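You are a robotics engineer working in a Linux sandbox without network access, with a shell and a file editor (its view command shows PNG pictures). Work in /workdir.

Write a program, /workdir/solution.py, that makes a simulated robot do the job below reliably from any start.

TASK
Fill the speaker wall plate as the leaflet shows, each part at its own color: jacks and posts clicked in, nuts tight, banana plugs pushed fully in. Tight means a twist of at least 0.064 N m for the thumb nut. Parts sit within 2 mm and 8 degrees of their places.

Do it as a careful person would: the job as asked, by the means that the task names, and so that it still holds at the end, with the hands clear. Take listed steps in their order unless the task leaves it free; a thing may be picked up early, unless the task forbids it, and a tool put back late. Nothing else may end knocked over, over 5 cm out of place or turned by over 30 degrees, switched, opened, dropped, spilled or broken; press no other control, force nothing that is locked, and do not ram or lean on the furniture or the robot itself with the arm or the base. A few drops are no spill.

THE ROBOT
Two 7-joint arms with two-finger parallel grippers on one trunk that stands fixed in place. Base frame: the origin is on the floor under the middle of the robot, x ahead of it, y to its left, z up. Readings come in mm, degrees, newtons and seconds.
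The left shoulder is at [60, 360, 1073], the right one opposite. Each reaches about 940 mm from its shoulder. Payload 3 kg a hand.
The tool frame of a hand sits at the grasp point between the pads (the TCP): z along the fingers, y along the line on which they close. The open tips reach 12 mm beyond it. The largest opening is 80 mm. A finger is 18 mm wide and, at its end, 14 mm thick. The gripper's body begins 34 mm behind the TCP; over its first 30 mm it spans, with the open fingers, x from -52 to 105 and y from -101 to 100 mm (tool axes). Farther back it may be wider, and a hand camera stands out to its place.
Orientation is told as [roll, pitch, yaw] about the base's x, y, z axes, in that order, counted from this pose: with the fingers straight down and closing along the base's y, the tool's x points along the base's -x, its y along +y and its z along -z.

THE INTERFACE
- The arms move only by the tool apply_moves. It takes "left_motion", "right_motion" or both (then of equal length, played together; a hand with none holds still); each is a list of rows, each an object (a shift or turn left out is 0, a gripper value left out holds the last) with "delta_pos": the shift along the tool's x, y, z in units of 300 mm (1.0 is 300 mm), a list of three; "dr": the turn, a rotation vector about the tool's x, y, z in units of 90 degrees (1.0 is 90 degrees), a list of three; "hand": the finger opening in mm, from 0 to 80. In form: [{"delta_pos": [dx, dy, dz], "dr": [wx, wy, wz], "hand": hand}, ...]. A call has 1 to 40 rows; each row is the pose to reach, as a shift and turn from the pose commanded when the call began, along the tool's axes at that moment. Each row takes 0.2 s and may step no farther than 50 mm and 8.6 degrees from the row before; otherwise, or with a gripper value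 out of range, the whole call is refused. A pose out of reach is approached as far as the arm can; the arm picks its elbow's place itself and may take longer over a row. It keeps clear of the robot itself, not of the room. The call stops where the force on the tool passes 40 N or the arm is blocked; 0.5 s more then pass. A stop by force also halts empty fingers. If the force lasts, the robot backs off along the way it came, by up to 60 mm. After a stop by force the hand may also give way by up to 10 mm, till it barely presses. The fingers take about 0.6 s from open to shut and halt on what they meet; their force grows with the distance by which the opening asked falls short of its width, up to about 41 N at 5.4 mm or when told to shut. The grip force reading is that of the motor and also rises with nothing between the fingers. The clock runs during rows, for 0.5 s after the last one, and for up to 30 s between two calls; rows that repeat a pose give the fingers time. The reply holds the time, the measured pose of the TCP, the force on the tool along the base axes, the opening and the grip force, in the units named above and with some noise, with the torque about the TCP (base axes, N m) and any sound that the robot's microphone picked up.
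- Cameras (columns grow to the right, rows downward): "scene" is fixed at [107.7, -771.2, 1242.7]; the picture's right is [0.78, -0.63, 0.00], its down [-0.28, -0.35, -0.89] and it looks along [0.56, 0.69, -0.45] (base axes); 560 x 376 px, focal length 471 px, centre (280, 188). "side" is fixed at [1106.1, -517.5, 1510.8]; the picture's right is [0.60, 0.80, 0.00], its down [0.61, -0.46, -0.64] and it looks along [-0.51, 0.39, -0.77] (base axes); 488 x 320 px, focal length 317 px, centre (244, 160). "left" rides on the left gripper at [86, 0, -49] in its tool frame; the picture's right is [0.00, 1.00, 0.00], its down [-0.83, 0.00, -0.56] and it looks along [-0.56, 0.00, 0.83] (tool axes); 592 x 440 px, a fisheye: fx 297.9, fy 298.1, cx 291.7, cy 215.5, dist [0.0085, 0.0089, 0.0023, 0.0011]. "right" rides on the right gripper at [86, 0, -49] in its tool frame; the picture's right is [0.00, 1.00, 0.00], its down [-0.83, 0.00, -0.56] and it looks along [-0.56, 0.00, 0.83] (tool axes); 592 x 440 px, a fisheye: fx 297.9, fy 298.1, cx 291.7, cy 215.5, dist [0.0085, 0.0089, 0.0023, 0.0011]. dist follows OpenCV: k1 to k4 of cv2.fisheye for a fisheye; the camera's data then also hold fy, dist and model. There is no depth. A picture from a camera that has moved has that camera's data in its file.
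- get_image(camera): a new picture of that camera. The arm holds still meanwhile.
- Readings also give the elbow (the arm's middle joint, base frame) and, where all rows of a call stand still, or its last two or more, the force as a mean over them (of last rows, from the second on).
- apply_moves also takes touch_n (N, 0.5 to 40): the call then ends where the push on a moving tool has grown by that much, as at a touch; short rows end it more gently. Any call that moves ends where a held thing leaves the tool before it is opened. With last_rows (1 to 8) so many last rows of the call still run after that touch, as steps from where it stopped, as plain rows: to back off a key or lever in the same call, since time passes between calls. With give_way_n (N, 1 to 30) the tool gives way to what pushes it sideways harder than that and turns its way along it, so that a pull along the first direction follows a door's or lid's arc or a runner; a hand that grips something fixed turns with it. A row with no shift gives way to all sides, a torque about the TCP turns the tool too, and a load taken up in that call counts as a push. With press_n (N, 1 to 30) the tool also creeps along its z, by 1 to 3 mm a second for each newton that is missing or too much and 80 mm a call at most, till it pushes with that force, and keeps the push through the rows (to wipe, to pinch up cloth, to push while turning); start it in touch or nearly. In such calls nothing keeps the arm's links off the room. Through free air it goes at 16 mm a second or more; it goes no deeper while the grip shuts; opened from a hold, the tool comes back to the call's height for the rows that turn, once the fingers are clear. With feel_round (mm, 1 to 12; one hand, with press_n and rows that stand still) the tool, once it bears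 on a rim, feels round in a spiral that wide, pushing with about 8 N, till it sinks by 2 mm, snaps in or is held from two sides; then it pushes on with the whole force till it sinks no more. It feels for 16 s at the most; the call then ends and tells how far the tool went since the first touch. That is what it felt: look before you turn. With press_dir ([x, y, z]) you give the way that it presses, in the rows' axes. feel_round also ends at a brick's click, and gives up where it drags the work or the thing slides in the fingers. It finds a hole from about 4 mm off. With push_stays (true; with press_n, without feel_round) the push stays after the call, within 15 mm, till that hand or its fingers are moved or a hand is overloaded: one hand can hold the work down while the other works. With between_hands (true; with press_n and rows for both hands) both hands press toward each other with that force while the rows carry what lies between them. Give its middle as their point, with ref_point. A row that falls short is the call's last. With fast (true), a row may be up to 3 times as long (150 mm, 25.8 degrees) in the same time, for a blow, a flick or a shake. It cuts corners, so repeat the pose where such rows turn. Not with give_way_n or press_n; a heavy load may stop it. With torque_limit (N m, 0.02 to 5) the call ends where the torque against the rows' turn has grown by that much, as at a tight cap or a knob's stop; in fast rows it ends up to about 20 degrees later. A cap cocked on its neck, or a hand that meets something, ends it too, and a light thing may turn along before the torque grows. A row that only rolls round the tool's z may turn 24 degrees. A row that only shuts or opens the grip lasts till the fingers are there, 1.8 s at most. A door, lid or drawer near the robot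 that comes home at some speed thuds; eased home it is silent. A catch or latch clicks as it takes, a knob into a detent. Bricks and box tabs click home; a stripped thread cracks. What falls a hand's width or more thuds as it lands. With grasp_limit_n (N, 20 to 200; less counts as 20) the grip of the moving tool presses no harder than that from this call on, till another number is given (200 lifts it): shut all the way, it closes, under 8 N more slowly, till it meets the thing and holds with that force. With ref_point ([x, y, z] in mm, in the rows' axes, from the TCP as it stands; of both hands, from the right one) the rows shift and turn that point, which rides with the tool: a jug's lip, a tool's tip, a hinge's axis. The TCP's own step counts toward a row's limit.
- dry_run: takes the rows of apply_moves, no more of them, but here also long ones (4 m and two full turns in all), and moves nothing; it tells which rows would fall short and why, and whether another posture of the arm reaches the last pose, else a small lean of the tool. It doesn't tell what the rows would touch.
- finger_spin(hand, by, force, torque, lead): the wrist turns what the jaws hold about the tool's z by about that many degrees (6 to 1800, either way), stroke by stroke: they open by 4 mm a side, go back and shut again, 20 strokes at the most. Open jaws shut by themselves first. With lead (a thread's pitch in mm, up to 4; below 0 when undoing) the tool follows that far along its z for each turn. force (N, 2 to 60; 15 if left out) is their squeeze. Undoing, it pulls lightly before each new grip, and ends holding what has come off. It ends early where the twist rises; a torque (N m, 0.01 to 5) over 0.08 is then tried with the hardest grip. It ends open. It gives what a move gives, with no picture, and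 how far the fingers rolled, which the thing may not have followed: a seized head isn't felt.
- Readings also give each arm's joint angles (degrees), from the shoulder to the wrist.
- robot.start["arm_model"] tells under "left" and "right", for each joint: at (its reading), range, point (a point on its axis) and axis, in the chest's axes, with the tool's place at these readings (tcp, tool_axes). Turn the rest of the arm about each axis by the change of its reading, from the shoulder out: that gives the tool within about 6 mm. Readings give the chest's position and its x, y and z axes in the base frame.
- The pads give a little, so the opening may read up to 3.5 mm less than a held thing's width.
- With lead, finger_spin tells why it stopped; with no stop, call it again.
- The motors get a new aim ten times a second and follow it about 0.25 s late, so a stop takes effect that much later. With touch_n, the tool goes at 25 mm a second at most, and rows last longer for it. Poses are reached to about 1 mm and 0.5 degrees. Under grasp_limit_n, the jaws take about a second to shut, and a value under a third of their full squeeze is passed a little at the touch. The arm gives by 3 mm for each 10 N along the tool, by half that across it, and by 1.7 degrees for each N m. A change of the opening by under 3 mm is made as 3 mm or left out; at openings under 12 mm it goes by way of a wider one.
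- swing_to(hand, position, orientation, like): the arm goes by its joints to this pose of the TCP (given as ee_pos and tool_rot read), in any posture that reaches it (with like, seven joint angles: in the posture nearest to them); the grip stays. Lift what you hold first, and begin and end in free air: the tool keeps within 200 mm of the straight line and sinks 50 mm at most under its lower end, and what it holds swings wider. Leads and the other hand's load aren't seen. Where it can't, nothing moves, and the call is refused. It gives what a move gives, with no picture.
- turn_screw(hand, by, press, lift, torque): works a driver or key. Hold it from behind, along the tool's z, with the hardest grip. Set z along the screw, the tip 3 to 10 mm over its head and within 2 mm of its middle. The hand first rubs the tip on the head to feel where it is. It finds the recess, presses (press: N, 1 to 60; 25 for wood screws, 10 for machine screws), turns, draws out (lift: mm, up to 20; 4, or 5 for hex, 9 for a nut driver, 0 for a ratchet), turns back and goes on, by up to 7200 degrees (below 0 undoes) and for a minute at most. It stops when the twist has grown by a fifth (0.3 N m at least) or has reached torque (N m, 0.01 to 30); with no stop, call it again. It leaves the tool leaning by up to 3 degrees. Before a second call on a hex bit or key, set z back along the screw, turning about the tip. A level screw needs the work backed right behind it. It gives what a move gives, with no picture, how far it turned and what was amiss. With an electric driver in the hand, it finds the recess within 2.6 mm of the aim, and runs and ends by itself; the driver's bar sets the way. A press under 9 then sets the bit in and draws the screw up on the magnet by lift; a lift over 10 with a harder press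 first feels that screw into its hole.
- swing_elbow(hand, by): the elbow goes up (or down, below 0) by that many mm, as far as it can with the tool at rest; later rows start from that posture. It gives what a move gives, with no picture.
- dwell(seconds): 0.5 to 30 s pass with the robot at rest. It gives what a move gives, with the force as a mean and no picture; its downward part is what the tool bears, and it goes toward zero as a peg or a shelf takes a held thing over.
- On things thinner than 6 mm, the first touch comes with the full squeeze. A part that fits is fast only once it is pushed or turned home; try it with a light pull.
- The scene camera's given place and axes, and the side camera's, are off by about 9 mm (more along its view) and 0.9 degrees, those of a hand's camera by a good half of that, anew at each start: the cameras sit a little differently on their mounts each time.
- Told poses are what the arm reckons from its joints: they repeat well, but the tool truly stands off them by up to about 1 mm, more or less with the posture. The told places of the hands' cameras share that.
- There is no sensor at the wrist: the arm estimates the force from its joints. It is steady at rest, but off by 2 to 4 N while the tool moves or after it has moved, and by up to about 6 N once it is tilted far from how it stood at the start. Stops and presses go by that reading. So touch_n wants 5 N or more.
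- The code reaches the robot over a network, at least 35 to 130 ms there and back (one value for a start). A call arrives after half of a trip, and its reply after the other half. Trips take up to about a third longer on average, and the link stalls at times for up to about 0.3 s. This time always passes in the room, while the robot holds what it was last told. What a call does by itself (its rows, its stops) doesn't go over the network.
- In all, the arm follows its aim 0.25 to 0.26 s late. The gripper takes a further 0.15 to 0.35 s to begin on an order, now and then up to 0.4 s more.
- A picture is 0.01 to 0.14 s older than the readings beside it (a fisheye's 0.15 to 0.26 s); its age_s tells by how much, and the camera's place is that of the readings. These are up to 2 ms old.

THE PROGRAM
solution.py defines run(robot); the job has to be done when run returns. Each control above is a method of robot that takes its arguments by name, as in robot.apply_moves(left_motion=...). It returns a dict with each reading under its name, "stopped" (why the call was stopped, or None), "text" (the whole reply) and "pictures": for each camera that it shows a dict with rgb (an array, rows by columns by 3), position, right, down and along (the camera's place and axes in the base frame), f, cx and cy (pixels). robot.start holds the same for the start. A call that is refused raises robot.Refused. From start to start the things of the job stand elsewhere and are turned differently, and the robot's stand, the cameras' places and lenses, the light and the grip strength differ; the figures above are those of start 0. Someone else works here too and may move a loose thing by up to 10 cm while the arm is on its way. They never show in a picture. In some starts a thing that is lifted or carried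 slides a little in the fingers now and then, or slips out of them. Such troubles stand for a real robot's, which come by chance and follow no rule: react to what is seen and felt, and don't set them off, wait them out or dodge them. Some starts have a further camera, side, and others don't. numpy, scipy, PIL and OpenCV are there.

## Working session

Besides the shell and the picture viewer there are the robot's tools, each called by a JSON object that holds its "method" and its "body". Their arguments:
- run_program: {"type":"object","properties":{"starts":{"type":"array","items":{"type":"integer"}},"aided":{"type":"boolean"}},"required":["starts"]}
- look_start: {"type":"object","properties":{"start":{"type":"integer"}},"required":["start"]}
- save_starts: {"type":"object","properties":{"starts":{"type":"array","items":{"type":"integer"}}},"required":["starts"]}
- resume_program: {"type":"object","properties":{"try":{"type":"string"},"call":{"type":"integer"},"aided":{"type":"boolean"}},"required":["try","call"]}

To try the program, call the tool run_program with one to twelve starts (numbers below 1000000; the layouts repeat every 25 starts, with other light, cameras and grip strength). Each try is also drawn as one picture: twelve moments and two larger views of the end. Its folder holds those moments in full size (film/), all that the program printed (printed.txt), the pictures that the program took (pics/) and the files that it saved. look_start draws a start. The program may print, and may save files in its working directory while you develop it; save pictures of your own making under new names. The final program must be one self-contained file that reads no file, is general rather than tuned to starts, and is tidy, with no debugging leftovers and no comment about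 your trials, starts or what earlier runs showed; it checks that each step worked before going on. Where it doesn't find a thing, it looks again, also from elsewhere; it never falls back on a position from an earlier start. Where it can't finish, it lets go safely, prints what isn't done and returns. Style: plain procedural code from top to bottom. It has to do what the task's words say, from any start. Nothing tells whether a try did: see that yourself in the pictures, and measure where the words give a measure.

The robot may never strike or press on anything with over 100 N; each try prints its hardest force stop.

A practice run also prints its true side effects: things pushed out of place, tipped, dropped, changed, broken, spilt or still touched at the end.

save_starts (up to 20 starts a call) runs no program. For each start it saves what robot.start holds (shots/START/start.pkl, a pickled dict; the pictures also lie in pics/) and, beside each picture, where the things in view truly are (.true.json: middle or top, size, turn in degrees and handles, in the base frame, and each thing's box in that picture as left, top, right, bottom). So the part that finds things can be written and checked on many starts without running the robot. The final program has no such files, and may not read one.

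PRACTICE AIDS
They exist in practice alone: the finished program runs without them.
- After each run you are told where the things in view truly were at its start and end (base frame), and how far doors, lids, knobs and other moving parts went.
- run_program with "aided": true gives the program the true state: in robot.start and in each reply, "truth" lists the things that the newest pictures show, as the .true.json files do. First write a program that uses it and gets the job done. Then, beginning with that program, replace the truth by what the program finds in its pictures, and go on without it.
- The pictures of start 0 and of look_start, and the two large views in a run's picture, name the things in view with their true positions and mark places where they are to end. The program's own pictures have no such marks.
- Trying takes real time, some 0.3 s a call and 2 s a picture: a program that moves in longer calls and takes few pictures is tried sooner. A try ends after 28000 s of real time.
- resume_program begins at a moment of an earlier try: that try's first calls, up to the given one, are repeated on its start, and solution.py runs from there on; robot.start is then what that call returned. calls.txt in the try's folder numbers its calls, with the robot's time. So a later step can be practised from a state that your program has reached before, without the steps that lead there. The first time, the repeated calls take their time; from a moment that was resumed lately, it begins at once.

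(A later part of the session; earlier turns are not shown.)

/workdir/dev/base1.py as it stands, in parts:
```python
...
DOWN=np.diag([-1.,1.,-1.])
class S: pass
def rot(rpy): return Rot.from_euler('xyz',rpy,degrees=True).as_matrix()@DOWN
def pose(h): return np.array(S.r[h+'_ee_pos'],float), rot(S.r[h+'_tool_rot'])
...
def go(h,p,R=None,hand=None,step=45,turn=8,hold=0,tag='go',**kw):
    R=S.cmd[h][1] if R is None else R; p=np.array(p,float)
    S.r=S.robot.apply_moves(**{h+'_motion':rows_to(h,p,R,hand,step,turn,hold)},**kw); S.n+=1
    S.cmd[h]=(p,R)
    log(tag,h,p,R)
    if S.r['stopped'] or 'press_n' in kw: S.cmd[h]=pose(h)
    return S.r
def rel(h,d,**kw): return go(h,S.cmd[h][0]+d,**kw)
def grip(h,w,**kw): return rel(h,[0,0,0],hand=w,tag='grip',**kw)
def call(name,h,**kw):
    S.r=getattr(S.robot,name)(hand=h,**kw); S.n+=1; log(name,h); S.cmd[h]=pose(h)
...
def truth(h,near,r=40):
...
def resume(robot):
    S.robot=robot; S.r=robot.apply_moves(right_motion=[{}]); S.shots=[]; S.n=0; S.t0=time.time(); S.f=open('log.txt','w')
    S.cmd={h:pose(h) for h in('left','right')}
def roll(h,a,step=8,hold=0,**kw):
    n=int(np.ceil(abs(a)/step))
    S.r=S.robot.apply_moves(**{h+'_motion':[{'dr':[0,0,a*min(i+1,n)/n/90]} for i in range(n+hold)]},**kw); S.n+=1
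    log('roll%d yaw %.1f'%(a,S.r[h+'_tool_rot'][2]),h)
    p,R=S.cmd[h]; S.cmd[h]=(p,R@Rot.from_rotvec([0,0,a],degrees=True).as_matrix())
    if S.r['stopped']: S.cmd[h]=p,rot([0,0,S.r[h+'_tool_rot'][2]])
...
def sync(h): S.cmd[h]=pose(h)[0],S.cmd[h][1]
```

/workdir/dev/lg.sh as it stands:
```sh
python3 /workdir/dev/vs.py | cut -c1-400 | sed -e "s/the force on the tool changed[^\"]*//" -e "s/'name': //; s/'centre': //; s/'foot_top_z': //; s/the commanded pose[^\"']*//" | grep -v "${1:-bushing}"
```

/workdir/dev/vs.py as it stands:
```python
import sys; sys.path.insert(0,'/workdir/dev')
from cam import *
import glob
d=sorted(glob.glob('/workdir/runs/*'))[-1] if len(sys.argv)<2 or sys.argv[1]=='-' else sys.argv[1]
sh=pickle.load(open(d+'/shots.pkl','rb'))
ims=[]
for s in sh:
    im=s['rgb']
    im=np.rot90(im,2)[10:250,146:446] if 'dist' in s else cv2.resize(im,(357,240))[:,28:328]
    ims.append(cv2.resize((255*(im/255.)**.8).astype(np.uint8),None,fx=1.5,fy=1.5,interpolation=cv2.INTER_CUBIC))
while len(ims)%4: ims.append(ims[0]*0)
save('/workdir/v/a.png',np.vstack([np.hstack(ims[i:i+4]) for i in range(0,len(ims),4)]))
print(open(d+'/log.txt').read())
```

{"method": "resume_program", "body": {"try": "010_start22", "call": 44, "aided": true}}

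```text
start 22: the program ran to its end; ended at 79 s after 11 calls; force stops 0; side effects: none; picture: runs/016_start22/film.png
truly, at the start (base frame, mm): insulating bushing middle [567.0, -68.0, 747.0], turned -163.0 degrees; banana plug middle [710.0, -463.0, 767.0], turned -90.0 degrees; insulating bushing middle [564.0, 4.0, 747.0], turned 175.0 degrees; banana plug middle [710.0, -371.0, 767.0], turned -90.0 degrees; insulating bushing middle [508.0, 40.0, 747.0], turned 159.0 degrees; banana plug middle [710.0, -509.0, 767.0], turned -90.0 degrees; insulating bushing middle [816.0, 40.0, 747.0], turned -178.0 degrees; banana plug middle [710.0, -417.0, 767.0], turned -90.0 degrees; binding post middle [675.0, 37.0, 762.0], turned -90.0 degrees; thumb nut middle [512.0, -320.0, 748.0], turned 2.0 degrees; binding post middle [675.0, 129.0, 762.0], turned -90.0 degrees; thumb nut middle [594.0, -532.0, 748.0], turned -78.0 degrees; binding post middle [715.0, -21.0, 749.0], turned -123.0 degrees; thumb nut middle [516.0, -240.0, 748.0], turned -178.0 degrees; binding post middle [675.0, 83.0, 762.0], turned -90.0 degrees; thumb nut middle [558.0, -376.0, 748.0], turned 110.0 degrees
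truly, at the end (base frame, mm): insulating bushing middle [710.0, -242.0, 786.0], turned -150.0 degrees; banana plug middle [710.0, -463.0, 767.0], turned -90.0 degrees; insulating bushing middle [564.0, 4.0, 747.0], turned 175.0 degrees; banana plug middle [710.0, -371.0, 767.0], turned -90.0 degrees; insulating bushing middle [508.0, 40.0, 747.0], turned 159.0 degrees; banana plug middle [710.0, -509.0, 767.0], turned -90.0 degrees; insulating bushing middle [816.0, 40.0, 747.0], turned -178.0 degrees; banana plug middle [710.0, -417.0, 767.0], turned -90.0 degrees; binding post middle [675.0, 37.0, 762.0], turned -90.0 degrees; thumb nut middle [512.0, -320.0, 748.0], turned 2.0 degrees; binding post middle [675.0, 129.0, 762.0], turned -90.0 degrees; thumb nut middle [594.0, -532.0, 748.0], turned -78.0 degrees; binding post middle [715.0, -21.0, 749.0], turned -123.0 degrees; thumb nut middle [710.0, -242.0, 814.0], turned 92.0 degrees; binding post middle [710.0, -242.0, 794.0], turned -100.0 degrees; thumb nut middle [558.0, -376.0, 748.0], turned 110.0 degrees
```

```bash
cd /workdir; bash dev/lg.sh | cut -c1-200
```

```text
1 grip r [ 708.5 -242.3  820.3] err [0.1 0.  0.1] [0. 0. 0.] F [1.0, 0.8, -0.9] Tz -0.02 o 25.2 0.0 t 70.6 rt 2 
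2 go r [ 709.9 -242.   820. ] err [-0.1  0.2  0. ] [-0.1  0.2 -0.1] F [0.3, 0.5, -0.5] Tz 0.0 o 25.2 0.1 t 71.3 rt 2 
3 roll-60 yaw 60.1 r [ 709.9 -242.4  820.5]  F [0.4, 0.3, -0.6] Tz -0.01 o 25.2 0.1 t 72.6 rt 4 
4 grip r [ 710.3 -241.6  820.1] err [0.3 0.6 0.1] [-0.2  0.   0. ] F [-0.6, 0.4, 0.1] Tz -0.03 o 17.2 19.0 t 73.9 rt 7 
5 turn 30 r [ 710.5 -241.9  820.1] err [ 0.2 -0.3  0. ] [ 0.   0.  -0.2] F [-0.8, 1.0, 0.3] Tz 0.02 o 17.0 19.3 t 75.2 rt 11 
6 turn 60 r [ 710.6 -242.4  820. ] err [ 0.1 -0.5 -0.1] [0.  0.1 0. ] F [0.2, 1.8, 0.3] Tz -0.01 o 17.0 19.3 t 76.6 rt 16 
7 turn 90 r [ 710.6 -242.4  820. ] err [0. 0. 0.] [-0.1 -0.1 -0.2] F [0.7, 0.2, -1.6] Tz -0.06 o 17.0 19.0 t 77.9 rt 19 ['heard: pop']
   T {'thumb nut', [710.0, -242.0, 814.0], 'yaw': 92.0, 'tilt': 0, [805.0, 822.0]}
   T {'binding post', [710.0, -242.0, 794.0], 'yaw': -100.0, 'tilt': 0, [771.0, 816.0]}
9 grip r [ 710.7 -242.5  820.1] err [ 0.1 -0.1  0.1] [-0.1 -0.1 -0.1] F [0.8, 0.0, -1.5] Tz -0.07 o 25.2 0.0 t 79.1 rt 23 ['heard: snap']
   T {'thumb nut', [710.0, -242.0, 814.0], 'yaw': 92.0, 'tilt': 0, [805.0, 822.0]}
   T {'binding post', [710.0, -242.0, 794.0], 'yaw': -100.0, 'tilt': 0, [771.0, 816.0]}
```

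```bash
cd /workdir; cat > dev/e14.py <<'EOF'
def run(robot):
    resume(robot)
    L,R='left','right'; D=rot([0,0,0])
    H=np.array([686+24,-190-52.2,784.5])
    def reset(z):
        grip(R,25); truth(R,H); go(R,H+[0,0,z],D,hold=1)
    def series(f,n):
        for k in range(n):
            f()
            if 'pop' in S.r['text']: return True
    grip(R,0,grasp_limit_n=20)
    series(lambda:roll(R,5,hold=1),8); truth(R,H); reset(40)
    grip(R,0,grasp_limit_n=20); sync(R)
    series(lambda:rel(R,[0,.5,0],hold=1),16); go(R,H+[0,0,40]); reset(22)
    grip(R,0,grasp_limit_n=20); sync(R)
    series(lambda:roll(R,4,hold=1),8); truth(R,H); reset(22)
    grip(R,0,grasp_limit_n=20); sync(R)
    series(lambda:rel(R,[0,.5,0],hold=1),20); go(R,H+[0,0,22]);  reset(22)
    grip(R,0,grasp_limit_n=20); sync(R)
    series(lambda:rel(R,[0,0,1],hold=1),14); truth(R,H)
EOF
cat dev/base1.py dev/e14.py > solution.py; sed -n 30,34p runs/010_start22/calls.txt
```

```text
30 51.3 s get_image
31 52.3 s apply_moves
32 53.4 s apply_moves
33 54.4 s apply_moves
34 54.4 s get_image
```

{"method": "resume_program", "body": {"try": "010_start22", "call": 32, "aided": true}}

```text
start 22: the program ran to its end; ended at 120 s after 71 calls; force stops 0; side effects: spkpost is still touched; picture: runs/017_start22/film.png
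truly, at the start (base frame, mm): insulating bushing middle [567.0, -68.0, 747.0], turned -163.0 degrees; banana plug middle [710.0, -463.0, 767.0], turned -90.0 degrees; insulating bushing middle [564.0, 4.0, 747.0], turned 175.0 degrees; banana plug middle [710.0, -371.0, 767.0], turned -90.0 degrees; insulating bushing middle [508.0, 40.0, 747.0], turned 159.0 degrees; banana plug middle [710.0, -509.0, 767.0], turned -90.0 degrees; insulating bushing middle [816.0, 40.0, 747.0], turned -178.0 degrees; banana plug middle [710.0, -417.0, 767.0], turned -90.0 degrees; binding post middle [675.0, 37.0, 762.0], turned -90.0 degrees; thumb nut middle [512.0, -320.0, 748.0], turned 2.0 degrees; binding post middle [675.0, 129.0, 762.0], turned -90.0 degrees; thumb nut middle [594.0, -532.0, 748.0], turned -78.0 degrees; binding post middle [715.0, -21.0, 749.0], turned -123.0 degrees; thumb nut middle [516.0, -240.0, 748.0], turned -178.0 degrees; binding post middle [675.0, 83.0, 762.0], turned -90.0 degrees; thumb nut middle [558.0, -376.0, 748.0], turned 110.0 degrees
truly, at the end (base frame, mm): insulating bushing middle [709.0, -241.0, 786.0], turned -150.0 degrees; banana plug middle [710.0, -463.0, 767.0], turned -90.0 degrees; insulating bushing middle [564.0, 4.0, 747.0], turned 175.0 degrees; banana plug middle [710.0, -371.0, 767.0], turned -90.0 degrees; insulating bushing middle [508.0, 40.0, 747.0], turned 159.0 degrees; banana plug middle [710.0, -509.0, 767.0], turned -90.0 degrees; insulating bushing middle [816.0, 40.0, 747.0], turned -178.0 degrees; banana plug middle [710.0, -417.0, 767.0], turned -90.0 degrees; binding post middle [675.0, 37.0, 762.0], turned -90.0 degrees; thumb nut middle [512.0, -320.0, 748.0], turned 2.0 degrees; binding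 post middle [675.0, 129.0, 762.0], turned -90.0 degrees; thumb nut middle [594.0, -532.0, 748.0], turned -78.0 degrees; binding post middle [715.0, -21.0, 749.0], turned -123.0 degrees; thumb nut middle [516.0, -240.0, 748.0], turned -178.0 degrees; binding post middle [709.0, -241.0, 794.0], turned -90.0 degrees; thumb nut middle [558.0, -376.0, 748.0], turned 110.0 degrees
```

```bash
cd /workdir; bash dev/lg.sh | cut -c1-200
```

```text
1 grip r [ 710.1 -242.3  813.8] err [0.  0.1 0. ] [0. 0. 0.] F [0.4, 1.6, -0.8] Tz -0.04 o 16.8 17.8 t 55.5 rt 2 
2 roll5 yaw -4.8 r [ 710.1 -242.4  813.7]  F [0.7, 1.0, 0.2] Tz 0.06 o 16.8 18.0 t 56.5 rt 3 
3 roll5 yaw -9.7 r [ 710.1 -242.4  813.5]  F [0.7, -0.6, -1.0] Tz 0.0 o 16.8 17.5 t 57.4 rt 5 
4 roll5 yaw -14.8 r [ 709.6 -242.   813.8]  F [0.8, -0.1, -0.4] Tz 0.03 o 16.8 18.2 t 58.4 rt 6 
5 roll5 yaw -19.8 r [ 709.6 -241.9  813.7]  F [-0.3, 0.5, -0.1] Tz -0.01 o 16.8 17.8 t 59.3 rt 8 
6 roll5 yaw -25.0 r [ 709.7 -242.   813.7]  F [-0.3, 0.5, 0.5] Tz -0.06 o 16.8 17.2 t 60.2 rt 9 
7 roll5 yaw -30.0 r [ 710.  -242.3  814.4]  F [-0.6, 0.1, 1.9] Tz 0.08 o 9.0 24.8 t 61.5 rt 11 ['stopped in row 2 (right hand): the held thing left the tool; ']
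8 roll5 yaw -35.1 r [ 709.9 -242.2  814.4]  F [-0.7, 1.0, -0.5] Tz 0.0 o 8.6 23.1 t 62.4 rt 13 
9 roll5 yaw -40.0 r [ 709.9 -242.2  814.4]  F [1.1, 0.8, -0.4] Tz -0.03 o 8.4 22.4 t 63.3 rt 15 
   T {'binding post', [710.0, -242.0, 794.0], 'yaw': -90.0, 'tilt': 0, [771.0, 816.0]}
11 grip r [ 709.9 -242.2  814.4] err [-0.2  0.2  0.6] [0.1 0.2 0. ] F [1.0, 0.8, -0.5] Tz 0.02 o 25.4 0.1 t 64.5 rt 17 
   T {'binding post', [710.0, -242.0, 794.0], 'yaw': -90.0, 'tilt': 0, [771.0, 816.0]}
13 go r [ 710.3 -241.9  825.2] err [0.3 0.3 0.7] [0.1 0.  0.2] F [0.0, 0.4, -0.3] Tz -0.05 o 25.4 0.1 t 66.4 rt 21 
14 grip r [ 710.2 -242.2  825.2] err [0.2 0.  0.7] [ 0.  -0.1  0.2] F [3.5, -0.9, -0.6] Tz -0.02 o 7.8 29.7 t 67.9 rt 22 
15 go r [ 710.2 -242.2  825.2] err [ 0.  -0.5  0. ] [ 0.  -0.1  0.2] F [3.2, -1.0, -0.9] Tz -0.03 o 7.8 29.1 t 68.8 rt 25 
16 go r [ 710.2 -242.2  825.2] err [ 0. -1.  0.] [ 0.  -0.1  0.1] F [1.6, -2.8, -0.8] Tz -0.02 o 7.8 29.4 t 69.8 rt 27 
17 go r [ 710.2 -242.2  825.2] err [ 0.  -1.5  0. ] [ 0.  -0.1  0.1] F [1.6, -2.7, -0.7] Tz -0.02 o 7.8 28.8 t 70.7 rt 29 
18 go r [ 710.2 -242.1  825.2] err [ 0.  -1.9  0. ] [-0.1 -0.1  0.1] F [2.0, -5.0, -0.8] Tz -0.01 o 7.8 28.9 t 71.7 rt 30 
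19 go r [ 710.2 -242.1  825.2] err [ 0.  -2.4  0. ] [-0.1 -0.1  0.1] F [2.1, -5.0, -0.6] Tz -0.01 o 7.8 29.1 t 72.6 rt 31 
20 go r [ 710.2 -242.1  825.2] err [ 0.  -2.9  0. ] [-0.1 -0.1  0.1] F [2.3, -5.2, -0.8] Tz -0.01 o 7.8 29.1 t 73.6 rt 33 
21 go r [ 710.3 -242.1  825.2] err [ 0.1 -3.4  0. ] [-0.1 -0.   0.1] F [0.1, -6.4, -0.3] Tz 0.0 o 7.8 28.8 t 74.5 rt 34 
22 go r [ 710.1 -240.   825.5] err [-0.1 -1.8  0.3] [-0.1 -0.   0.1] F [0.5, -2.7, 0.0] Tz 0.05 o 7.8 29.0 t 75.5 rt 36 ['heard: pop']
23 go r [ 709.9 -241.7  825.1] err [-0.1  0.5  0.6] [ 0.1 -0.1  0.2] F [0.3, 0.7, 0.5] Tz 0.03 o 7.8 28.8 t 76.2 rt 37 
24 grip r [ 709.6 -242.   824.3] err [-0.4  0.2 -0.2] [ 0.1 -0.1  0.2] F [0.9, 0.7, -0.5] Tz 0.05 o 24.8 0.0 t 77.3 rt 40 ['heard: snap']
   T {'binding post', [709.0, -242.0, 793.0], 'yaw': -90.0, 'tilt': 0, [771.0, 816.0]}
26 go r [ 709.8 -241.9  806.5] err [-0.2  0.3  0. ] [ 0.1 -0.1  0.2] F [0.2, -1.0, -1.4] Tz -0.09 o 24.8 0.1 t 78.3 rt 42 
27 grip r [ 709.8 -242.4  806.6] err [-0.2 -0.2  0.1] [0.2 0.2 0.2] F [2.8, -1.7, 0.7] Tz -0.11 o 17.0 18.5 t 79.7 rt 45 
28 roll4 yaw -3.7 r [ 709.8 -242.6  806.5]  F [0.3, 0.0, -0.1] Tz 0.17 o 17.0 19.4 t 80.6 rt 48 
29 roll4 yaw -7.9 r [ 709.8 -242.6  806.5]  F [0.4, -1.0, -0.6] Tz 0.15 o 17.2 19.8 t 81.6 rt 50 
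30 roll4 yaw -11.8 r [ 709.9 -242.7  806.5]  F [-0.6, 0.8, -0.1] Tz 0.16 o 17.2 20.1 t 82.5 rt 51 
31 roll4 yaw -16.1 r [ 709.7 -242.6  806.5]  F [2.6, -0.8, -0.4] Tz 0.03 o 17.2 20.4 t 83.5 rt 53 
32 roll4 yaw -19.8 r [ 709.8 -242.7  806.5]  F [-1.1, -1.7, -0.3] Tz 0.07 o 17.2 20.0 t 84.4 rt 56 
33 roll4 yaw -23.9 r [ 709.9 -242.9  806.5]  F [3.1, -2.0, 0.3] Tz -0.04 o 17.0 19.0 t 85.3 rt 59 
34 roll4 yaw -28.0 r [ 709.5 -242.7  806.5]  F [-2.0, -2.2, 0.5] Tz -0.11 o 17.0 19.4 t 86.3 rt 62 
35 roll4 yaw -31.8 r [ 710.  -242.9  806.5]  F [-0.8, -2.5, 0.1] Tz 0.06 o 17.0 19.3 t 87.2 rt 64 
   T {'binding post', [709.0, -242.0, 793.0], 'yaw': -90.0, 'tilt': 0, [771.0, 816.0]}
37 grip r [ 709.5 -241.6  806.4] err [-0.3  0.8 -0.2] [-0.2  0.1  0.2] F [0.6, -0.3, -0.4] Tz 0.07 o 25.0 0.1 t 88.7 rt 68 
   T {'binding post', [709.0, -242.0, 793.0], 'yaw': -90.0, 'tilt': 0, [771.0, 816.0]}
39 go r [ 710.  -242.1  806.4] err [ 0.   0.1 -0.1] [0.1 0.  0. ] F [0.1, 1.0, -1.3] Tz 0.02 o 25.0 0.0 t 90.5 rt 71 
40 grip r [ 709.9 -242.5  806.5] err [-0.1 -0.3  0. ] [ 0.1 -0.1  0. ] F [2.5, -0.2, -1.0] Tz 0.04 o 17.0 19.4 t 92.1 rt 74 
41 go r [ 709.9 -242.5  806.5] err [ 0.  -0.5  0. ] [0. 0. 0.] F [0.9, -1.9, -1.4] Tz 0.05 o 17.0 18.9 t 93.0 rt 77 
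42 go r [ 709.9 -242.5  806.5] err [ 0. -1.  0.] [0. 0. 0.] F [0.7, -1.9, -1.4] Tz 0.05 o 17.0 18.6 t 94.0 rt 79 
43 go r [ 709.9 -242.5  806.5] err [ 0.  -1.5  0. ] [0. 0. 0.] F [-0.9, -3.6, -0.9] Tz 0.06 o 17.0 19.2 t 94.9 rt 81 
44 go r [ 709.9 -242.5  806.5] err [ 0. -2.  0.] [0. 0. 0.] F [-1.1, -3.8, -1.0] Tz 0.06 o 17.0 19.2 t 95.8 rt 83 
45 go r [ 709.9 -242.5  806.5] err [ 0.  -2.5  0. ] [0. 0. 0.] F [1.6, -4.4, -1.5] Tz 0.06 o 17.0 19.4 t 96.8 rt 86 
46 go r [ 709.9 -242.5  806.5] err [ 0. -3.  0.] [ 0.   0.  -0.1] F [-0.5, -6.0, -1.0] Tz 0.07 o 17.0 18.7 t 97.7 rt 89 
47 go r [ 709.9 -242.5  806.5] err [ 0.  -3.5  0. ] [ 0.   0.  -0.1] F [-0.3, -5.8, -0.9] Tz 0.06 o 17.0 19.1 t 98.7 rt 91 
48 go r [ 710.  -242.5  806.5] err [ 0.1 -4.   0. ] [-0.1  0.1 -0.1] F [-2.1, -7.7, -0.4] Tz 0.06 o 17.0 19.1 t 99.6 rt 93 
49 go r [ 710.  -242.5  806.5] err [ 0.1 -4.5  0. ] [-0.1  0.  -0.1] F [0.3, -8.2, -1.0] Tz 0.07 o 17.0 19.6 t 100.6 rt 95 
50 go r [ 710.3 -240.4  806.8] err [ 0.4 -2.9  0.3] [-0.3  0.  -0.2] F [0.2, -6.3, -0.8] Tz 0.01 o 17.0 19.4 t 101.5 rt 97 ['heard: pop']
51 go r [ 709.8 -241.2  806.8] err [-0.2  1.   0.3] [0.1 0.  0.1] F [1.8, 0.2, -1.4] Tz 0.0 o 17.0 19.2 t 102.2 rt 99 
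52 grip r [ 709.8 -241.4  806.9] err [-0.2  0.8  0.4] [0.1 0.  0. ] F [1.7, 0.1, -1.5] Tz 0.0 o 25.0 0.1 t 103.6 rt 101 ['heard: snap']
   T {'binding post', [709.0, -241.0, 794.0], 'yaw': -90.0, 'tilt': 0, [771.0, 816.0]}
54 go r [ 709.8 -241.4  806.8] err [-0.2  0.8  0.3] [0.1 0.  0. ] F [1.6, 0.0, -1.4] Tz 0.0 o 25.0 0.0 t 104.6 rt 104 
55 grip r [ 709.8 -241.5  806.9] err [-0.2  0.7  0.4] [0.1 0.  0.1] F [2.0, 0.0, -0.9] Tz 0.02 o 17.0 19.3 t 106.1 rt 106 
56 go r [ 709.8 -241.5  806.9] err [ 0.  0. -1.] [0.1 0.  0.1] F [2.0, 0.4, -1.0] Tz 0.02 o 17.0 19.2 t 107.1 rt 109 
57 go r [ 709.8 -241.5  806.9] err [ 0.  0. -2.] [0.1 0.  0.1] F [2.5, 0.5, -3.6] Tz 0.02 o 17.0 19.3 t 108.0 rt 111 
58 go r [ 709.8 -241.5  806.9] err [ 0.  0. -3.] [0.1 0.  0.1] F [2.5, 0.5, -6.7] Tz 0.03 o 17.0 19.4 t 109.0 rt 113 
59 go r [ 709.8 -241.5  806.9] err [ 0.  0. -4.] [0.1 0.  0.1] F [2.6, 0.7, -9.5] Tz 0.03 o 17.0 18.9 t 109.9 rt 115 
60 go r [ 709.8 -241.5  806.9] err [ 0.  0. -5.] [0.1 0.1 0.1] F [2.4, 0.8, -12.5] Tz 0.03 o 17.0 19.3 t 110.8 rt 116 
61 go r [ 709.6 -241.5  808.6] err [-0.2  0.  -4.3] [0.1 0.  0.1] F [1.1, 1.0, -11.4] Tz -0.04 o 16.8 18.7 t 111.8 rt 118 
62 go r [ 709.8 -241.3  810.1] err [ 0.   0.2 -3.8] [0.1 0.  0.1] F [0.1, 1.3, -11.7] Tz -0.08 o 16.8 18.2 t 112.7 rt 119 
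63 go r [ 709.8 -241.3  810.6] err [ 0.   0.2 -4.3] [0.1 0.  0.1] F [0.1, 1.5, -11.6] Tz -0.08 o 16.8 18.2 t 113.7 rt 121 
64 go r [ 709.7 -241.4  812. ] err [-0.1  0.1 -3.9] [0.1 0.  0.1] F [-0.2, 1.0, -11.5] Tz -0.07 o 16.8 18.9 t 114.7 rt 123 
65 go r [ 710.5 -241.5  817.1] err [0.7 0.  0.2] [0.  0.1 0. ] F [1.7, 0.0, -0.2] Tz -0.05 o 8.6 1.4 t 116.0 rt 125 ['stopped in row 2 (right hand): the held thing left the tool; ']
66 go r [ 710.5 -241.5  817.1] err [ 0.  0. -1.] [0.  0.1 0. ] F [1.5, 0.4, -3.1] Tz -0.05 o 8.2 24.9 t 116.9 rt 128 
67 go r [ 710.5 -241.5  817.1] err [ 0.  0. -2.] [0.  0.1 0. ] F [1.6, 0.8, -5.9] Tz -0.05 o 8.2 25.4 t 117.9 rt 129 
68 go r [ 710.5 -241.5  817.1] err [ 0.  0. -3.] [0.  0.1 0. ] F [1.6, 1.0, -8.9] Tz -0.05 o 8.2 24.9 t 118.8 rt 131 
69 go r [ 710.5 -241.5  817.1] err [ 0.  0. -4.] [0.  0.1 0. ] F [1.3, 1.2, -11.3] Tz -0.05 o 8.2 25.1 t 119.8 rt 134 
   T {'binding post', [709.0, -241.0, 794.0], 'yaw': -90.0, 'tilt': 0, [771.0, 816.0]}
```

```bash
cd /workdir; cat > dev/e15.py <<'EOF'
def wrist(h,a):
    p,Q=pose(h); j=list(S.r[h+'_joint angles']); j[6]+=a
    Q=Q@Rot.from_rotvec([0,0,a],degrees=True).as_matrix()
    o=Rot.from_matrix(Q@DOWN).as_euler('xyz',degrees=True)
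    try: call('swing_to',h,position=p.tolist(),orientation=o.tolist(),like=j)
    except S.robot.Refused as e: print('refused',e,file=S.f,flush=True); raise
    print('    ',S.r[h+'_joint angles'],S.r[h+'_tool_rot'],file=S.f,flush=True)
def run(robot):
    resume(robot)
    L,R='left','right'; D=rot([0,0,0])
    H=np.array([686+24,-190-52.2,784.5])
    grip(R,25); go(R,H+[0,0,35.5],D); print('    ',S.r[R+'_joint angles'],file=S.f); wrist(R,-60)
    for s in range(9):
        grip(R,0,grasp_limit_n=20)
        wrist(R,120)
        pop='pop' in S.r['text']
        grip(R,25); truth(R,H)
        wrist(R,-120)
EOF
cat dev/base1.py dev/e15.py > solution.py
```

```text
(no output)
```

{"method": "resume_program", "body": {"try": "010_start22", "call": 44, "aided": true}}

```text
start 22: the program ran to its end; ended at 163 s after 49 calls; force stops 0; side effects: none; picture: runs/018_start22/film.png
truly, at the start (base frame, mm): insulating bushing middle [567.0, -68.0, 747.0], turned -163.0 degrees; banana plug middle [710.0, -463.0, 767.0], turned -90.0 degrees; insulating bushing middle [564.0, 4.0, 747.0], turned 175.0 degrees; banana plug middle [710.0, -371.0, 767.0], turned -90.0 degrees; insulating bushing middle [508.0, 40.0, 747.0], turned 159.0 degrees; banana plug middle [710.0, -509.0, 767.0], turned -90.0 degrees; insulating bushing middle [816.0, 40.0, 747.0], turned -178.0 degrees; banana plug middle [710.0, -417.0, 767.0], turned -90.0 degrees; binding post middle [675.0, 37.0, 762.0], turned -90.0 degrees; thumb nut middle [512.0, -320.0, 748.0], turned 2.0 degrees; binding post middle [675.0, 129.0, 762.0], turned -90.0 degrees; thumb nut middle [594.0, -532.0, 748.0], turned -78.0 degrees; binding post middle [715.0, -21.0, 749.0],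 turned -123.0 degrees; thumb nut middle [516.0, -240.0, 748.0], turned -178.0 degrees; binding post middle [675.0, 83.0, 762.0], turned -90.0 degrees; thumb nut middle [558.0, -376.0, 748.0], turned 110.0 degrees
truly, at the end (base frame, mm): insulating bushing middle [709.0, -242.0, 786.0], turned -151.0 degrees; banana plug middle [710.0, -463.0, 767.0], turned -90.0 degrees; insulating bushing middle [564.0, 4.0, 747.0], turned 175.0 degrees; banana plug middle [710.0, -371.0, 767.0], turned -90.0 degrees; insulating bushing middle [508.0, 40.0, 747.0], turned 159.0 degrees; banana plug middle [710.0, -509.0, 767.0], turned -90.0 degrees; insulating bushing middle [816.0, 40.0, 747.0], turned -178.0 degrees; banana plug middle [710.0, -417.0, 767.0], turned -90.0 degrees; binding post middle [675.0, 37.0, 762.0], turned -90.0 degrees; thumb nut middle [512.0, -320.0, 748.0], turned 2.0 degrees; binding post middle [675.0, 129.0, 762.0], turned -90.0 degrees; thumb nut middle [594.0, -532.0, 748.0], turned -78.0 degrees; binding post middle [715.0, -21.0, 749.0], turned -123.0 degrees; thumb nut middle [709.0, -241.0, 812.0], turned -179.0 degrees; binding post middle [709.0, -241.0, 793.0], turned -104.0 degrees; thumb nut middle [558.0, -376.0, 748.0], turned 110.0 degrees
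```

```bash
cd /workdir; bash dev/lg.sh | cut -c1-200
```

```text
1 grip r [ 708.5 -242.3  820.3] err [0.1 0.  0.1] [0. 0. 0.] F [1.0, 0.8, -0.9] Tz -0.02 o 25.2 0.0 t 70.6 rt 2 
2 go r [ 709.9 -242.   820. ] err [-0.1  0.2  0. ] [-0.1  0.2 -0.1] F [0.3, 0.5, -0.5] Tz 0.0 o 25.2 0.1 t 71.3 rt 3 
     [4.6, 39.0, 6.2, 100.9, -6.1, 40.6, 14.2]
3 swing_to r [ 709.8 -242.   820. ]  F [0.5, 0.7, -0.8] Tz -0.05 o 25.2 0.1 t 73.5 rt 6 
     [4.0, 39.1, 6.9, 100.9, -7.0, 40.6, -45.5] [0.0, 0.3, 60.1]
4 grip r [ 710.1 -242.3  820. ] err [ 0.3 -0.3  0. ] [0. 0. 0.] F [0.4, -0.1, -0.1] Tz -0.04 o 17.2 19.5 t 74.8 rt 10 
5 swing_to r [ 710.1 -242.5  819.7]  F [-0.4, 1.0, -0.4] Tz -0.11 o 17.0 19.4 t 78.4 rt 20 
     [5.2, 39.0, 5.5, 101.0, -5.3, 40.3, 73.5] [-0.1, 0.0, -60.0]
6 grip r [ 710.1 -242.5  819.7] err [0. 0. 0.] [0. 0. 0.] F [-0.9, 0.5, -0.3] Tz -0.13 o 25.2 0.0 t 79.8 rt 22 
   T {'thumb nut', [710.0, -242.0, 813.0], 'yaw': 62.0, 'tilt': 0, [805.0, 822.0]}
   T {'binding post', [710.0, -242.0, 794.0], 'yaw': -90.0, 'tilt': 0, [771.0, 816.0]}
8 swing_to r [ 710.  -242.7  819.9]  F [-0.1, 1.1, 0.1] Tz -0.08 o 25.2 0.0 t 83.4 rt 27 
     [3.8, 39.1, 7.0, 100.9, -6.9, 40.7, -45.6] [0.1, 0.2, 60.1]
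9 grip r [ 709.9 -242.6  820. ] err [-0.1  0.1  0.1] [0. 0. 0.] F [-0.3, 1.1, -0.1] Tz -0.07 o 17.2 19.6 t 84.8 rt 30 
10 swing_to r [ 709.9 -241.9  819.8]  F [0.5, 0.1, -0.6] Tz 0.12 o 17.2 19.6 t 88.3 rt 38 
     [5.7, 39.0, 4.9, 101.0, -4.8, 40.5, 72.9] [-0.2, 0.1, -59.7]
11 grip r [ 709.9 -241.9  819.9] err [0.  0.  0.1] [0. 0. 0.] F [0.3, 0.4, -0.5] Tz 0.11 o 25.2 0.1 t 89.5 rt 40 
   T {'thumb nut', [710.0, -242.0, 813.0], 'yaw': -59.0, 'tilt': 0, [805.0, 822.0]}
   T {'binding post', [710.0, -242.0, 794.0], 'yaw': -90.0, 'tilt': 0, [771.0, 816.0]}
13 swing_to r [ 710.  -241.8  819.5]  F [0.9, 0.3, -0.1] Tz 0.01 o 25.2 0.1 t 93.1 rt 46 
     [4.7, 39.1, 6.2, 100.9, -6.3, 40.5, -45.9] [0.0, 0.3, 60.2]
14 grip r [ 710.2 -241.9  819.7] err [ 0.2 -0.1  0.2] [ 0.1 -0.  -0.1] F [1.3, -0.1, -0.3] Tz 0.0 o 17.2 19.3 t 94.4 rt 48 
15 swing_to r [ 710.3 -242.3  819.4]  F [-2.1, -1.6, 0.2] Tz 0.07 o 17.2 18.8 t 98.0 rt 56 
     [6.1, 39.1, 4.5, 100.8, -4.5, 40.6, 73.4] [-0.3, 0.0, -60.3]
16 grip r [ 710.6 -242.1  819.5] err [0.3 0.2 0.1] [-0.  -0.   0.5] F [0.3, -0.8, -1.2] Tz -0.01 o 25.2 0.0 t 99.4 rt 58 
   T {'thumb nut', [710.0, -242.0, 813.0], 'yaw': -179.0, 'tilt': 0, [804.0, 821.0]}
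   T {'binding post', [710.0, -242.0, 794.0], 'yaw': -90.0, 'tilt': 0, [771.0, 816.0]}
18 swing_to r [ 710.6 -241.9  819.2]  F [0.6, 0.5, -1.0] Tz -0.01 o 25.2 0.0 t 103.1 rt 63 
     [5.4, 39.2, 5.3, 100.6, -5.2, 40.7, -47.0] [0.3, 0.2, 60.4]
19 grip r [ 710.4 -241.8  819.2] err [-0.2  0.1  0. ] [-0.  -0.1  0. ] F [0.5, 1.0, -0.3] Tz -0.02 o 17.0 19.8 t 104.6 rt 66 
20 swing_to r [ 710.6 -241.6  818.7]  F [-0.2, -0.9, 0.1] Tz -0.07 o 17.0 19.3 t 108.2 rt 77 ['heard: pop']
     [5.5, 39.3, 5.3, 100.5, -5.1, 40.8, 73.1] [-0.3, 0.1, -59.6]
21 grip r [ 710.6 -241.6  818.7] err [0. 0. 0.] [-0.  -0.   0.1] F [-0.3, -0.1, 0.3] Tz -0.07 o 25.2 0.0 t 109.7 rt 80 ['heard: snap']
   T {'thumb nut', [710.0, -241.0, 812.0], 'yaw': 61.0, 'tilt': 0, [804.0, 821.0]}
   T {'binding post', [710.0, -241.0, 793.0], 'yaw': -98.0, 'tilt': 0, [771.0, 816.0]}
23 swing_to r [ 710.2 -241.6  819.2]  F [0.4, 0.9, -0.9] Tz 0.0 o 25.2 0.2 t 113.3 rt 85 
     [4.7, 39.3, 6.1, 100.6, -6.3, 40.9, -46.1] [0.1, 0.4, 60.4]
24 grip r [ 710.1 -241.6  819.2] err [-0.1  0.   0. ] [0. 0. 0.] F [0.5, 1.1, -1.0] Tz 0.0 o 17.2 19.8 t 114.7 rt 88 
25 swing_to r [ 710.  -241.3  819.3]  F [0.7, 0.1, -0.4] Tz -0.08 o 17.2 19.8 t 118.2 rt 103 ['heard: pop']
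     [5.8, 39.2, 5.0, 100.7, -5.5, 40.8, 73.3] [-0.5, -0.3, -59.4]
26 grip r [ 710.  -241.3  819.2] err [ 0.   0.  -0.1] [0. 0. 0.] F [0.7, -0.1, -0.4] Tz -0.08 o 25.2 0.0 t 119.7 rt 105 ['heard: snap']
   T {'thumb nut', [710.0, -242.0, 812.0], 'yaw': -59.0, 'tilt': 0, [803.0, 820.0]}
   T {'binding post', [710.0, -242.0, 793.0], 'yaw': -117.0, 'tilt': 0, [771.0, 816.0]}
28 swing_to r [ 710.1 -241.3  819.5]  F [0.7, 0.8, -0.8] Tz -0.02 o 25.2 0.0 t 123.3 rt 111 
     [5.6, 39.1, 5.3, 100.8, -5.9, 40.6, -46.3] [-0.2, 0.5, 60.5]
29 grip r [ 710.5 -241.2  819.7] err [0.4 0.1 0.2] [0.  0.1 0.1] F [0.2, 1.6, 0.1] Tz 0.0 o 17.2 19.5 t 124.8 rt 114 
30 swing_to r [ 710.5 -241.5  819.6]  F [0.2, 0.7, 0.3] Tz -0.02 o 17.2 19.3 t 128.4 rt 125 ['heard: pop']
     [5.4, 39.3, 5.5, 100.4, -6.0, 41.1, 73.4] [-0.7, -0.3, -59.1]
31 grip r [ 710.5 -241.5  819.6] err [0. 0. 0.] [-0.   0.  -0.5] F [0.7, 0.1, 0.0] Tz -0.04 o 25.2 0.2 t 129.5 rt 127 ['heard: snap']
   T {'thumb nut', [710.0, -241.0, 812.0], 'yaw': -179.0, 'tilt': 0, [803.0, 820.0]}
   T {'binding post', [710.0, -241.0, 794.0], 'yaw': -169.0, 'tilt': 0, [771.0, 816.0]}
33 swing_to r [ 710.4 -241.4  819.9]  F [1.0, -0.1, 0.8] Tz -0.06 o 25.2 0.0 t 133.1 rt 134 
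     [4.2, 39.3, 6.8, 100.5, -7.3, 41.1, -45.5] [0.0, 0.6, 60.5]
34 grip r [ 710.1 -241.1  819.9] err [-0.3  0.3  0. ] [0. 0. 0.] F [0.3, 0.2, 1.0] Tz -0.06 o 17.2 19.9 t 134.7 rt 137 
35 swing_to r [ 710.  -241.   820.2]  F [-0.5, 0.1, -0.4] Tz -0.09 o 17.2 19.5 t 138.2 rt 147 ['heard: pop']
     [6.0, 39.0, 4.9, 100.7, -5.4, 40.8, 73.2] [-0.5, -0.3, -59.3]
36 grip r [ 710.  -241.   820.2] err [0. 0. 0.] [0. 0. 0.] F [-0.6, 0.4, -0.4] Tz -0.09 o 25.2 0.1 t 139.3 rt 148 
   T {'thumb nut', [710.0, -241.0, 812.0], 'yaw': 61.0, 'tilt': 0, [803.0, 820.0]}
   T {'binding post', [710.0, -241.0, 793.0], 'yaw': 129.0, 'tilt': 0, [771.0, 816.0]}
38 swing_to r [ 710.1 -241.2  820.5]  F [-0.1, -0.1, 0.1] Tz 0.03 o 25.2 0.0 t 143.0 rt 153 
     [5.1, 39.1, 5.8, 100.6, -6.3, 41.0, -46.3] [0.0, 0.6, 60.7]
39 grip r [ 710.2 -241.1  820.6] err [0.1 0.1 0.1] [0. 0. 0.] F [-0.3, -0.2, -0.1] Tz 0.03 o 17.0 19.6 t 144.5 rt 156 
40 swing_to r [ 709.9 -240.8  820.8]  F [0.2, -0.2, 0.0] Tz -0.1 o 17.0 19.8 t 148.1 rt 165 
     [5.5, 39.1, 5.5, 100.6, -6.3, 41.1, 73.8] [-0.6, -0.5, -59.3]
41 grip r [ 709.9 -240.8  820.8] err [0. 0. 0.] [ 0.  -0.   0.1] F [0.3, 0.6, -0.6] Tz -0.11 o 25.2 0.2 t 149.5 rt 167 
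   T {'thumb nut', [710.0, -241.0, 812.0], 'yaw': -59.0, 'tilt': 0, [803.0, 820.0]}
   T {'binding post', [710.0, -241.0, 793.0], 'yaw': 14.0, 'tilt': 0, [771.0, 816.0]}
43 swing_to r [ 709.6 -240.9  820.4]  F [-0.1, 0.8, -0.2] Tz -0.05 o 25.2 0.1 t 153.1 rt 172 
     [5.1, 39.1, 5.9, 100.7, -6.4, 40.9, -46.2] [0.0, 0.6, 60.8]
44 grip r [ 709.7 -240.8  820.4] err [0.1 0.1 0. ] [ 0.   0.  -0.1] F [-0.2, 1.0, -0.3] Tz -0.05 o 17.0 19.8 t 154.4 rt 174 
45 swing_to r [ 709.7 -241.3  820.6]  F [0.2, -1.1, -0.1] Tz 0.0 o 17.0 19.8 t 158.0 rt 187 
     [6.3, 39.0, 4.5, 100.5, -5.0, 41.3, 72.8] [-0.8, -0.2, -59.3]
46 grip r [ 709.9 -241.1  820.5] err [ 0.2  0.2 -0.1] [ 0.  -0.   0.1] F [0.2, -0.3, -0.3] Tz -0.01 o 25.2 0.0 t 159.1 rt 189 
   T {'thumb nut', [709.0, -241.0, 812.0], 'yaw': -179.0, 'tilt': 0, [803.0, 820.0]}
   T {'binding post', [709.0, -241.0, 793.0], 'yaw': -104.0, 'tilt': 0, [771.0, 816.0]}
48 swing_to r [ 709.8 -240.9  820.9]  F [0.4, 0.2, 0.6] Tz 0.03 o 25.2 0.0 t 162.8 rt 194 
     [6.3, 39.1, 4.5, 100.3, -5.0, 41.6, -47.1] [0.3, 0.9, 60.7]
```

```bash
cd /workdir; cat > dev/e16.py <<'EOF'
def wrist(h,p,yaw):
    j=list(S.r[h+'_joint angles']); j[6]+=S.r[h+'_tool_rot'][2]-yaw
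    call('swing_to',h,position=list(p),orientation=[0,0,yaw],like=j)
    print('    ',S.r[h+'_joint angles'],S.r[h+'_tool_rot'],file=S.f,flush=True)
def run(robot):
    resume(robot)
    L,R='left','right'; D=rot([0,0,0])
    H=np.array([710.05,-242.3,784.5])
    z=830.
    grip(R,25); go(R,[H[0],H[1],z],D); print('    ',S.r[R+'_joint angles'],file=S.f); wrist(R,[H[0],H[1],z],60)
    for s in range(9):
        grip(R,0,grasp_limit_n=20); print('    ',S.r[R+'_joint angles'],file=S.f)
        z=max(z-.42,827.5)
        wrist(R,[H[0],H[1],z],-60)
        grip(R,25); truth(R,H)
        wrist(R,[H[0],H[1],z],60)
EOF
cat dev/base1.py dev/e16.py > solution.py
```

```text
(no output)
```

{"method": "resume_program", "body": {"try": "010_start22", "call": 44, "aided": true}}

```text
start 22: the program ran to its end; ended at 162 s after 49 calls; force stops 0; side effects: none; picture: runs/019_start22/film.png
truly, at the start (base frame, mm): insulating bushing middle [567.0, -68.0, 747.0], turned -163.0 degrees; banana plug middle [710.0, -463.0, 767.0], turned -90.0 degrees; insulating bushing middle [564.0, 4.0, 747.0], turned 175.0 degrees; banana plug middle [710.0, -371.0, 767.0], turned -90.0 degrees; insulating bushing middle [508.0, 40.0, 747.0], turned 159.0 degrees; banana plug middle [710.0, -509.0, 767.0], turned -90.0 degrees; insulating bushing middle [816.0, 40.0, 747.0], turned -178.0 degrees; banana plug middle [710.0, -417.0, 767.0], turned -90.0 degrees; binding post middle [675.0, 37.0, 762.0], turned -90.0 degrees; thumb nut middle [512.0, -320.0, 748.0], turned 2.0 degrees; binding post middle [675.0, 129.0, 762.0], turned -90.0 degrees; thumb nut middle [594.0, -532.0, 748.0], turned -78.0 degrees; binding post middle [715.0, -21.0, 749.0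], turned -123.0 degrees; thumb nut middle [516.0, -240.0, 748.0], turned -178.0 degrees; binding post middle [675.0, 83.0, 762.0], turned -90.0 degrees; thumb nut middle [558.0, -376.0, 748.0], turned 110.0 degrees
truly, at the end (base frame, mm): insulating bushing middle [710.0, -243.0, 786.0], turned -172.0 degrees; banana plug middle [710.0, -463.0, 767.0], turned -90.0 degrees; insulating bushing middle [564.0, 4.0, 747.0], turned 175.0 degrees; banana plug middle [710.0, -371.0, 767.0], turned -90.0 degrees; insulating bushing middle [508.0, 40.0, 747.0], turned 159.0 degrees; banana plug middle [710.0, -509.0, 767.0], turned -90.0 degrees; insulating bushing middle [816.0, 40.0, 747.0], turned -178.0 degrees; banana plug middle [710.0, -417.0, 767.0], turned -90.0 degrees; binding post middle [675.0, 37.0, 762.0], turned -90.0 degrees; thumb nut middle [512.0, -320.0, 748.0], turned 2.0 degrees; binding post middle [675.0, 129.0, 762.0], turned -90.0 degrees; thumb nut middle [594.0, -532.0, 748.0], turned -78.0 degrees; binding post middle [715.0, -21.0, 749.0], turned -123.0 degrees; thumb nut middle [710.0, -243.0, 811.0], turned -179.0 degrees; binding post middle [710.0, -243.0, 793.0], turned 34.0 degrees; thumb nut middle [558.0, -376.0, 748.0], turned 110.0 degrees
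```

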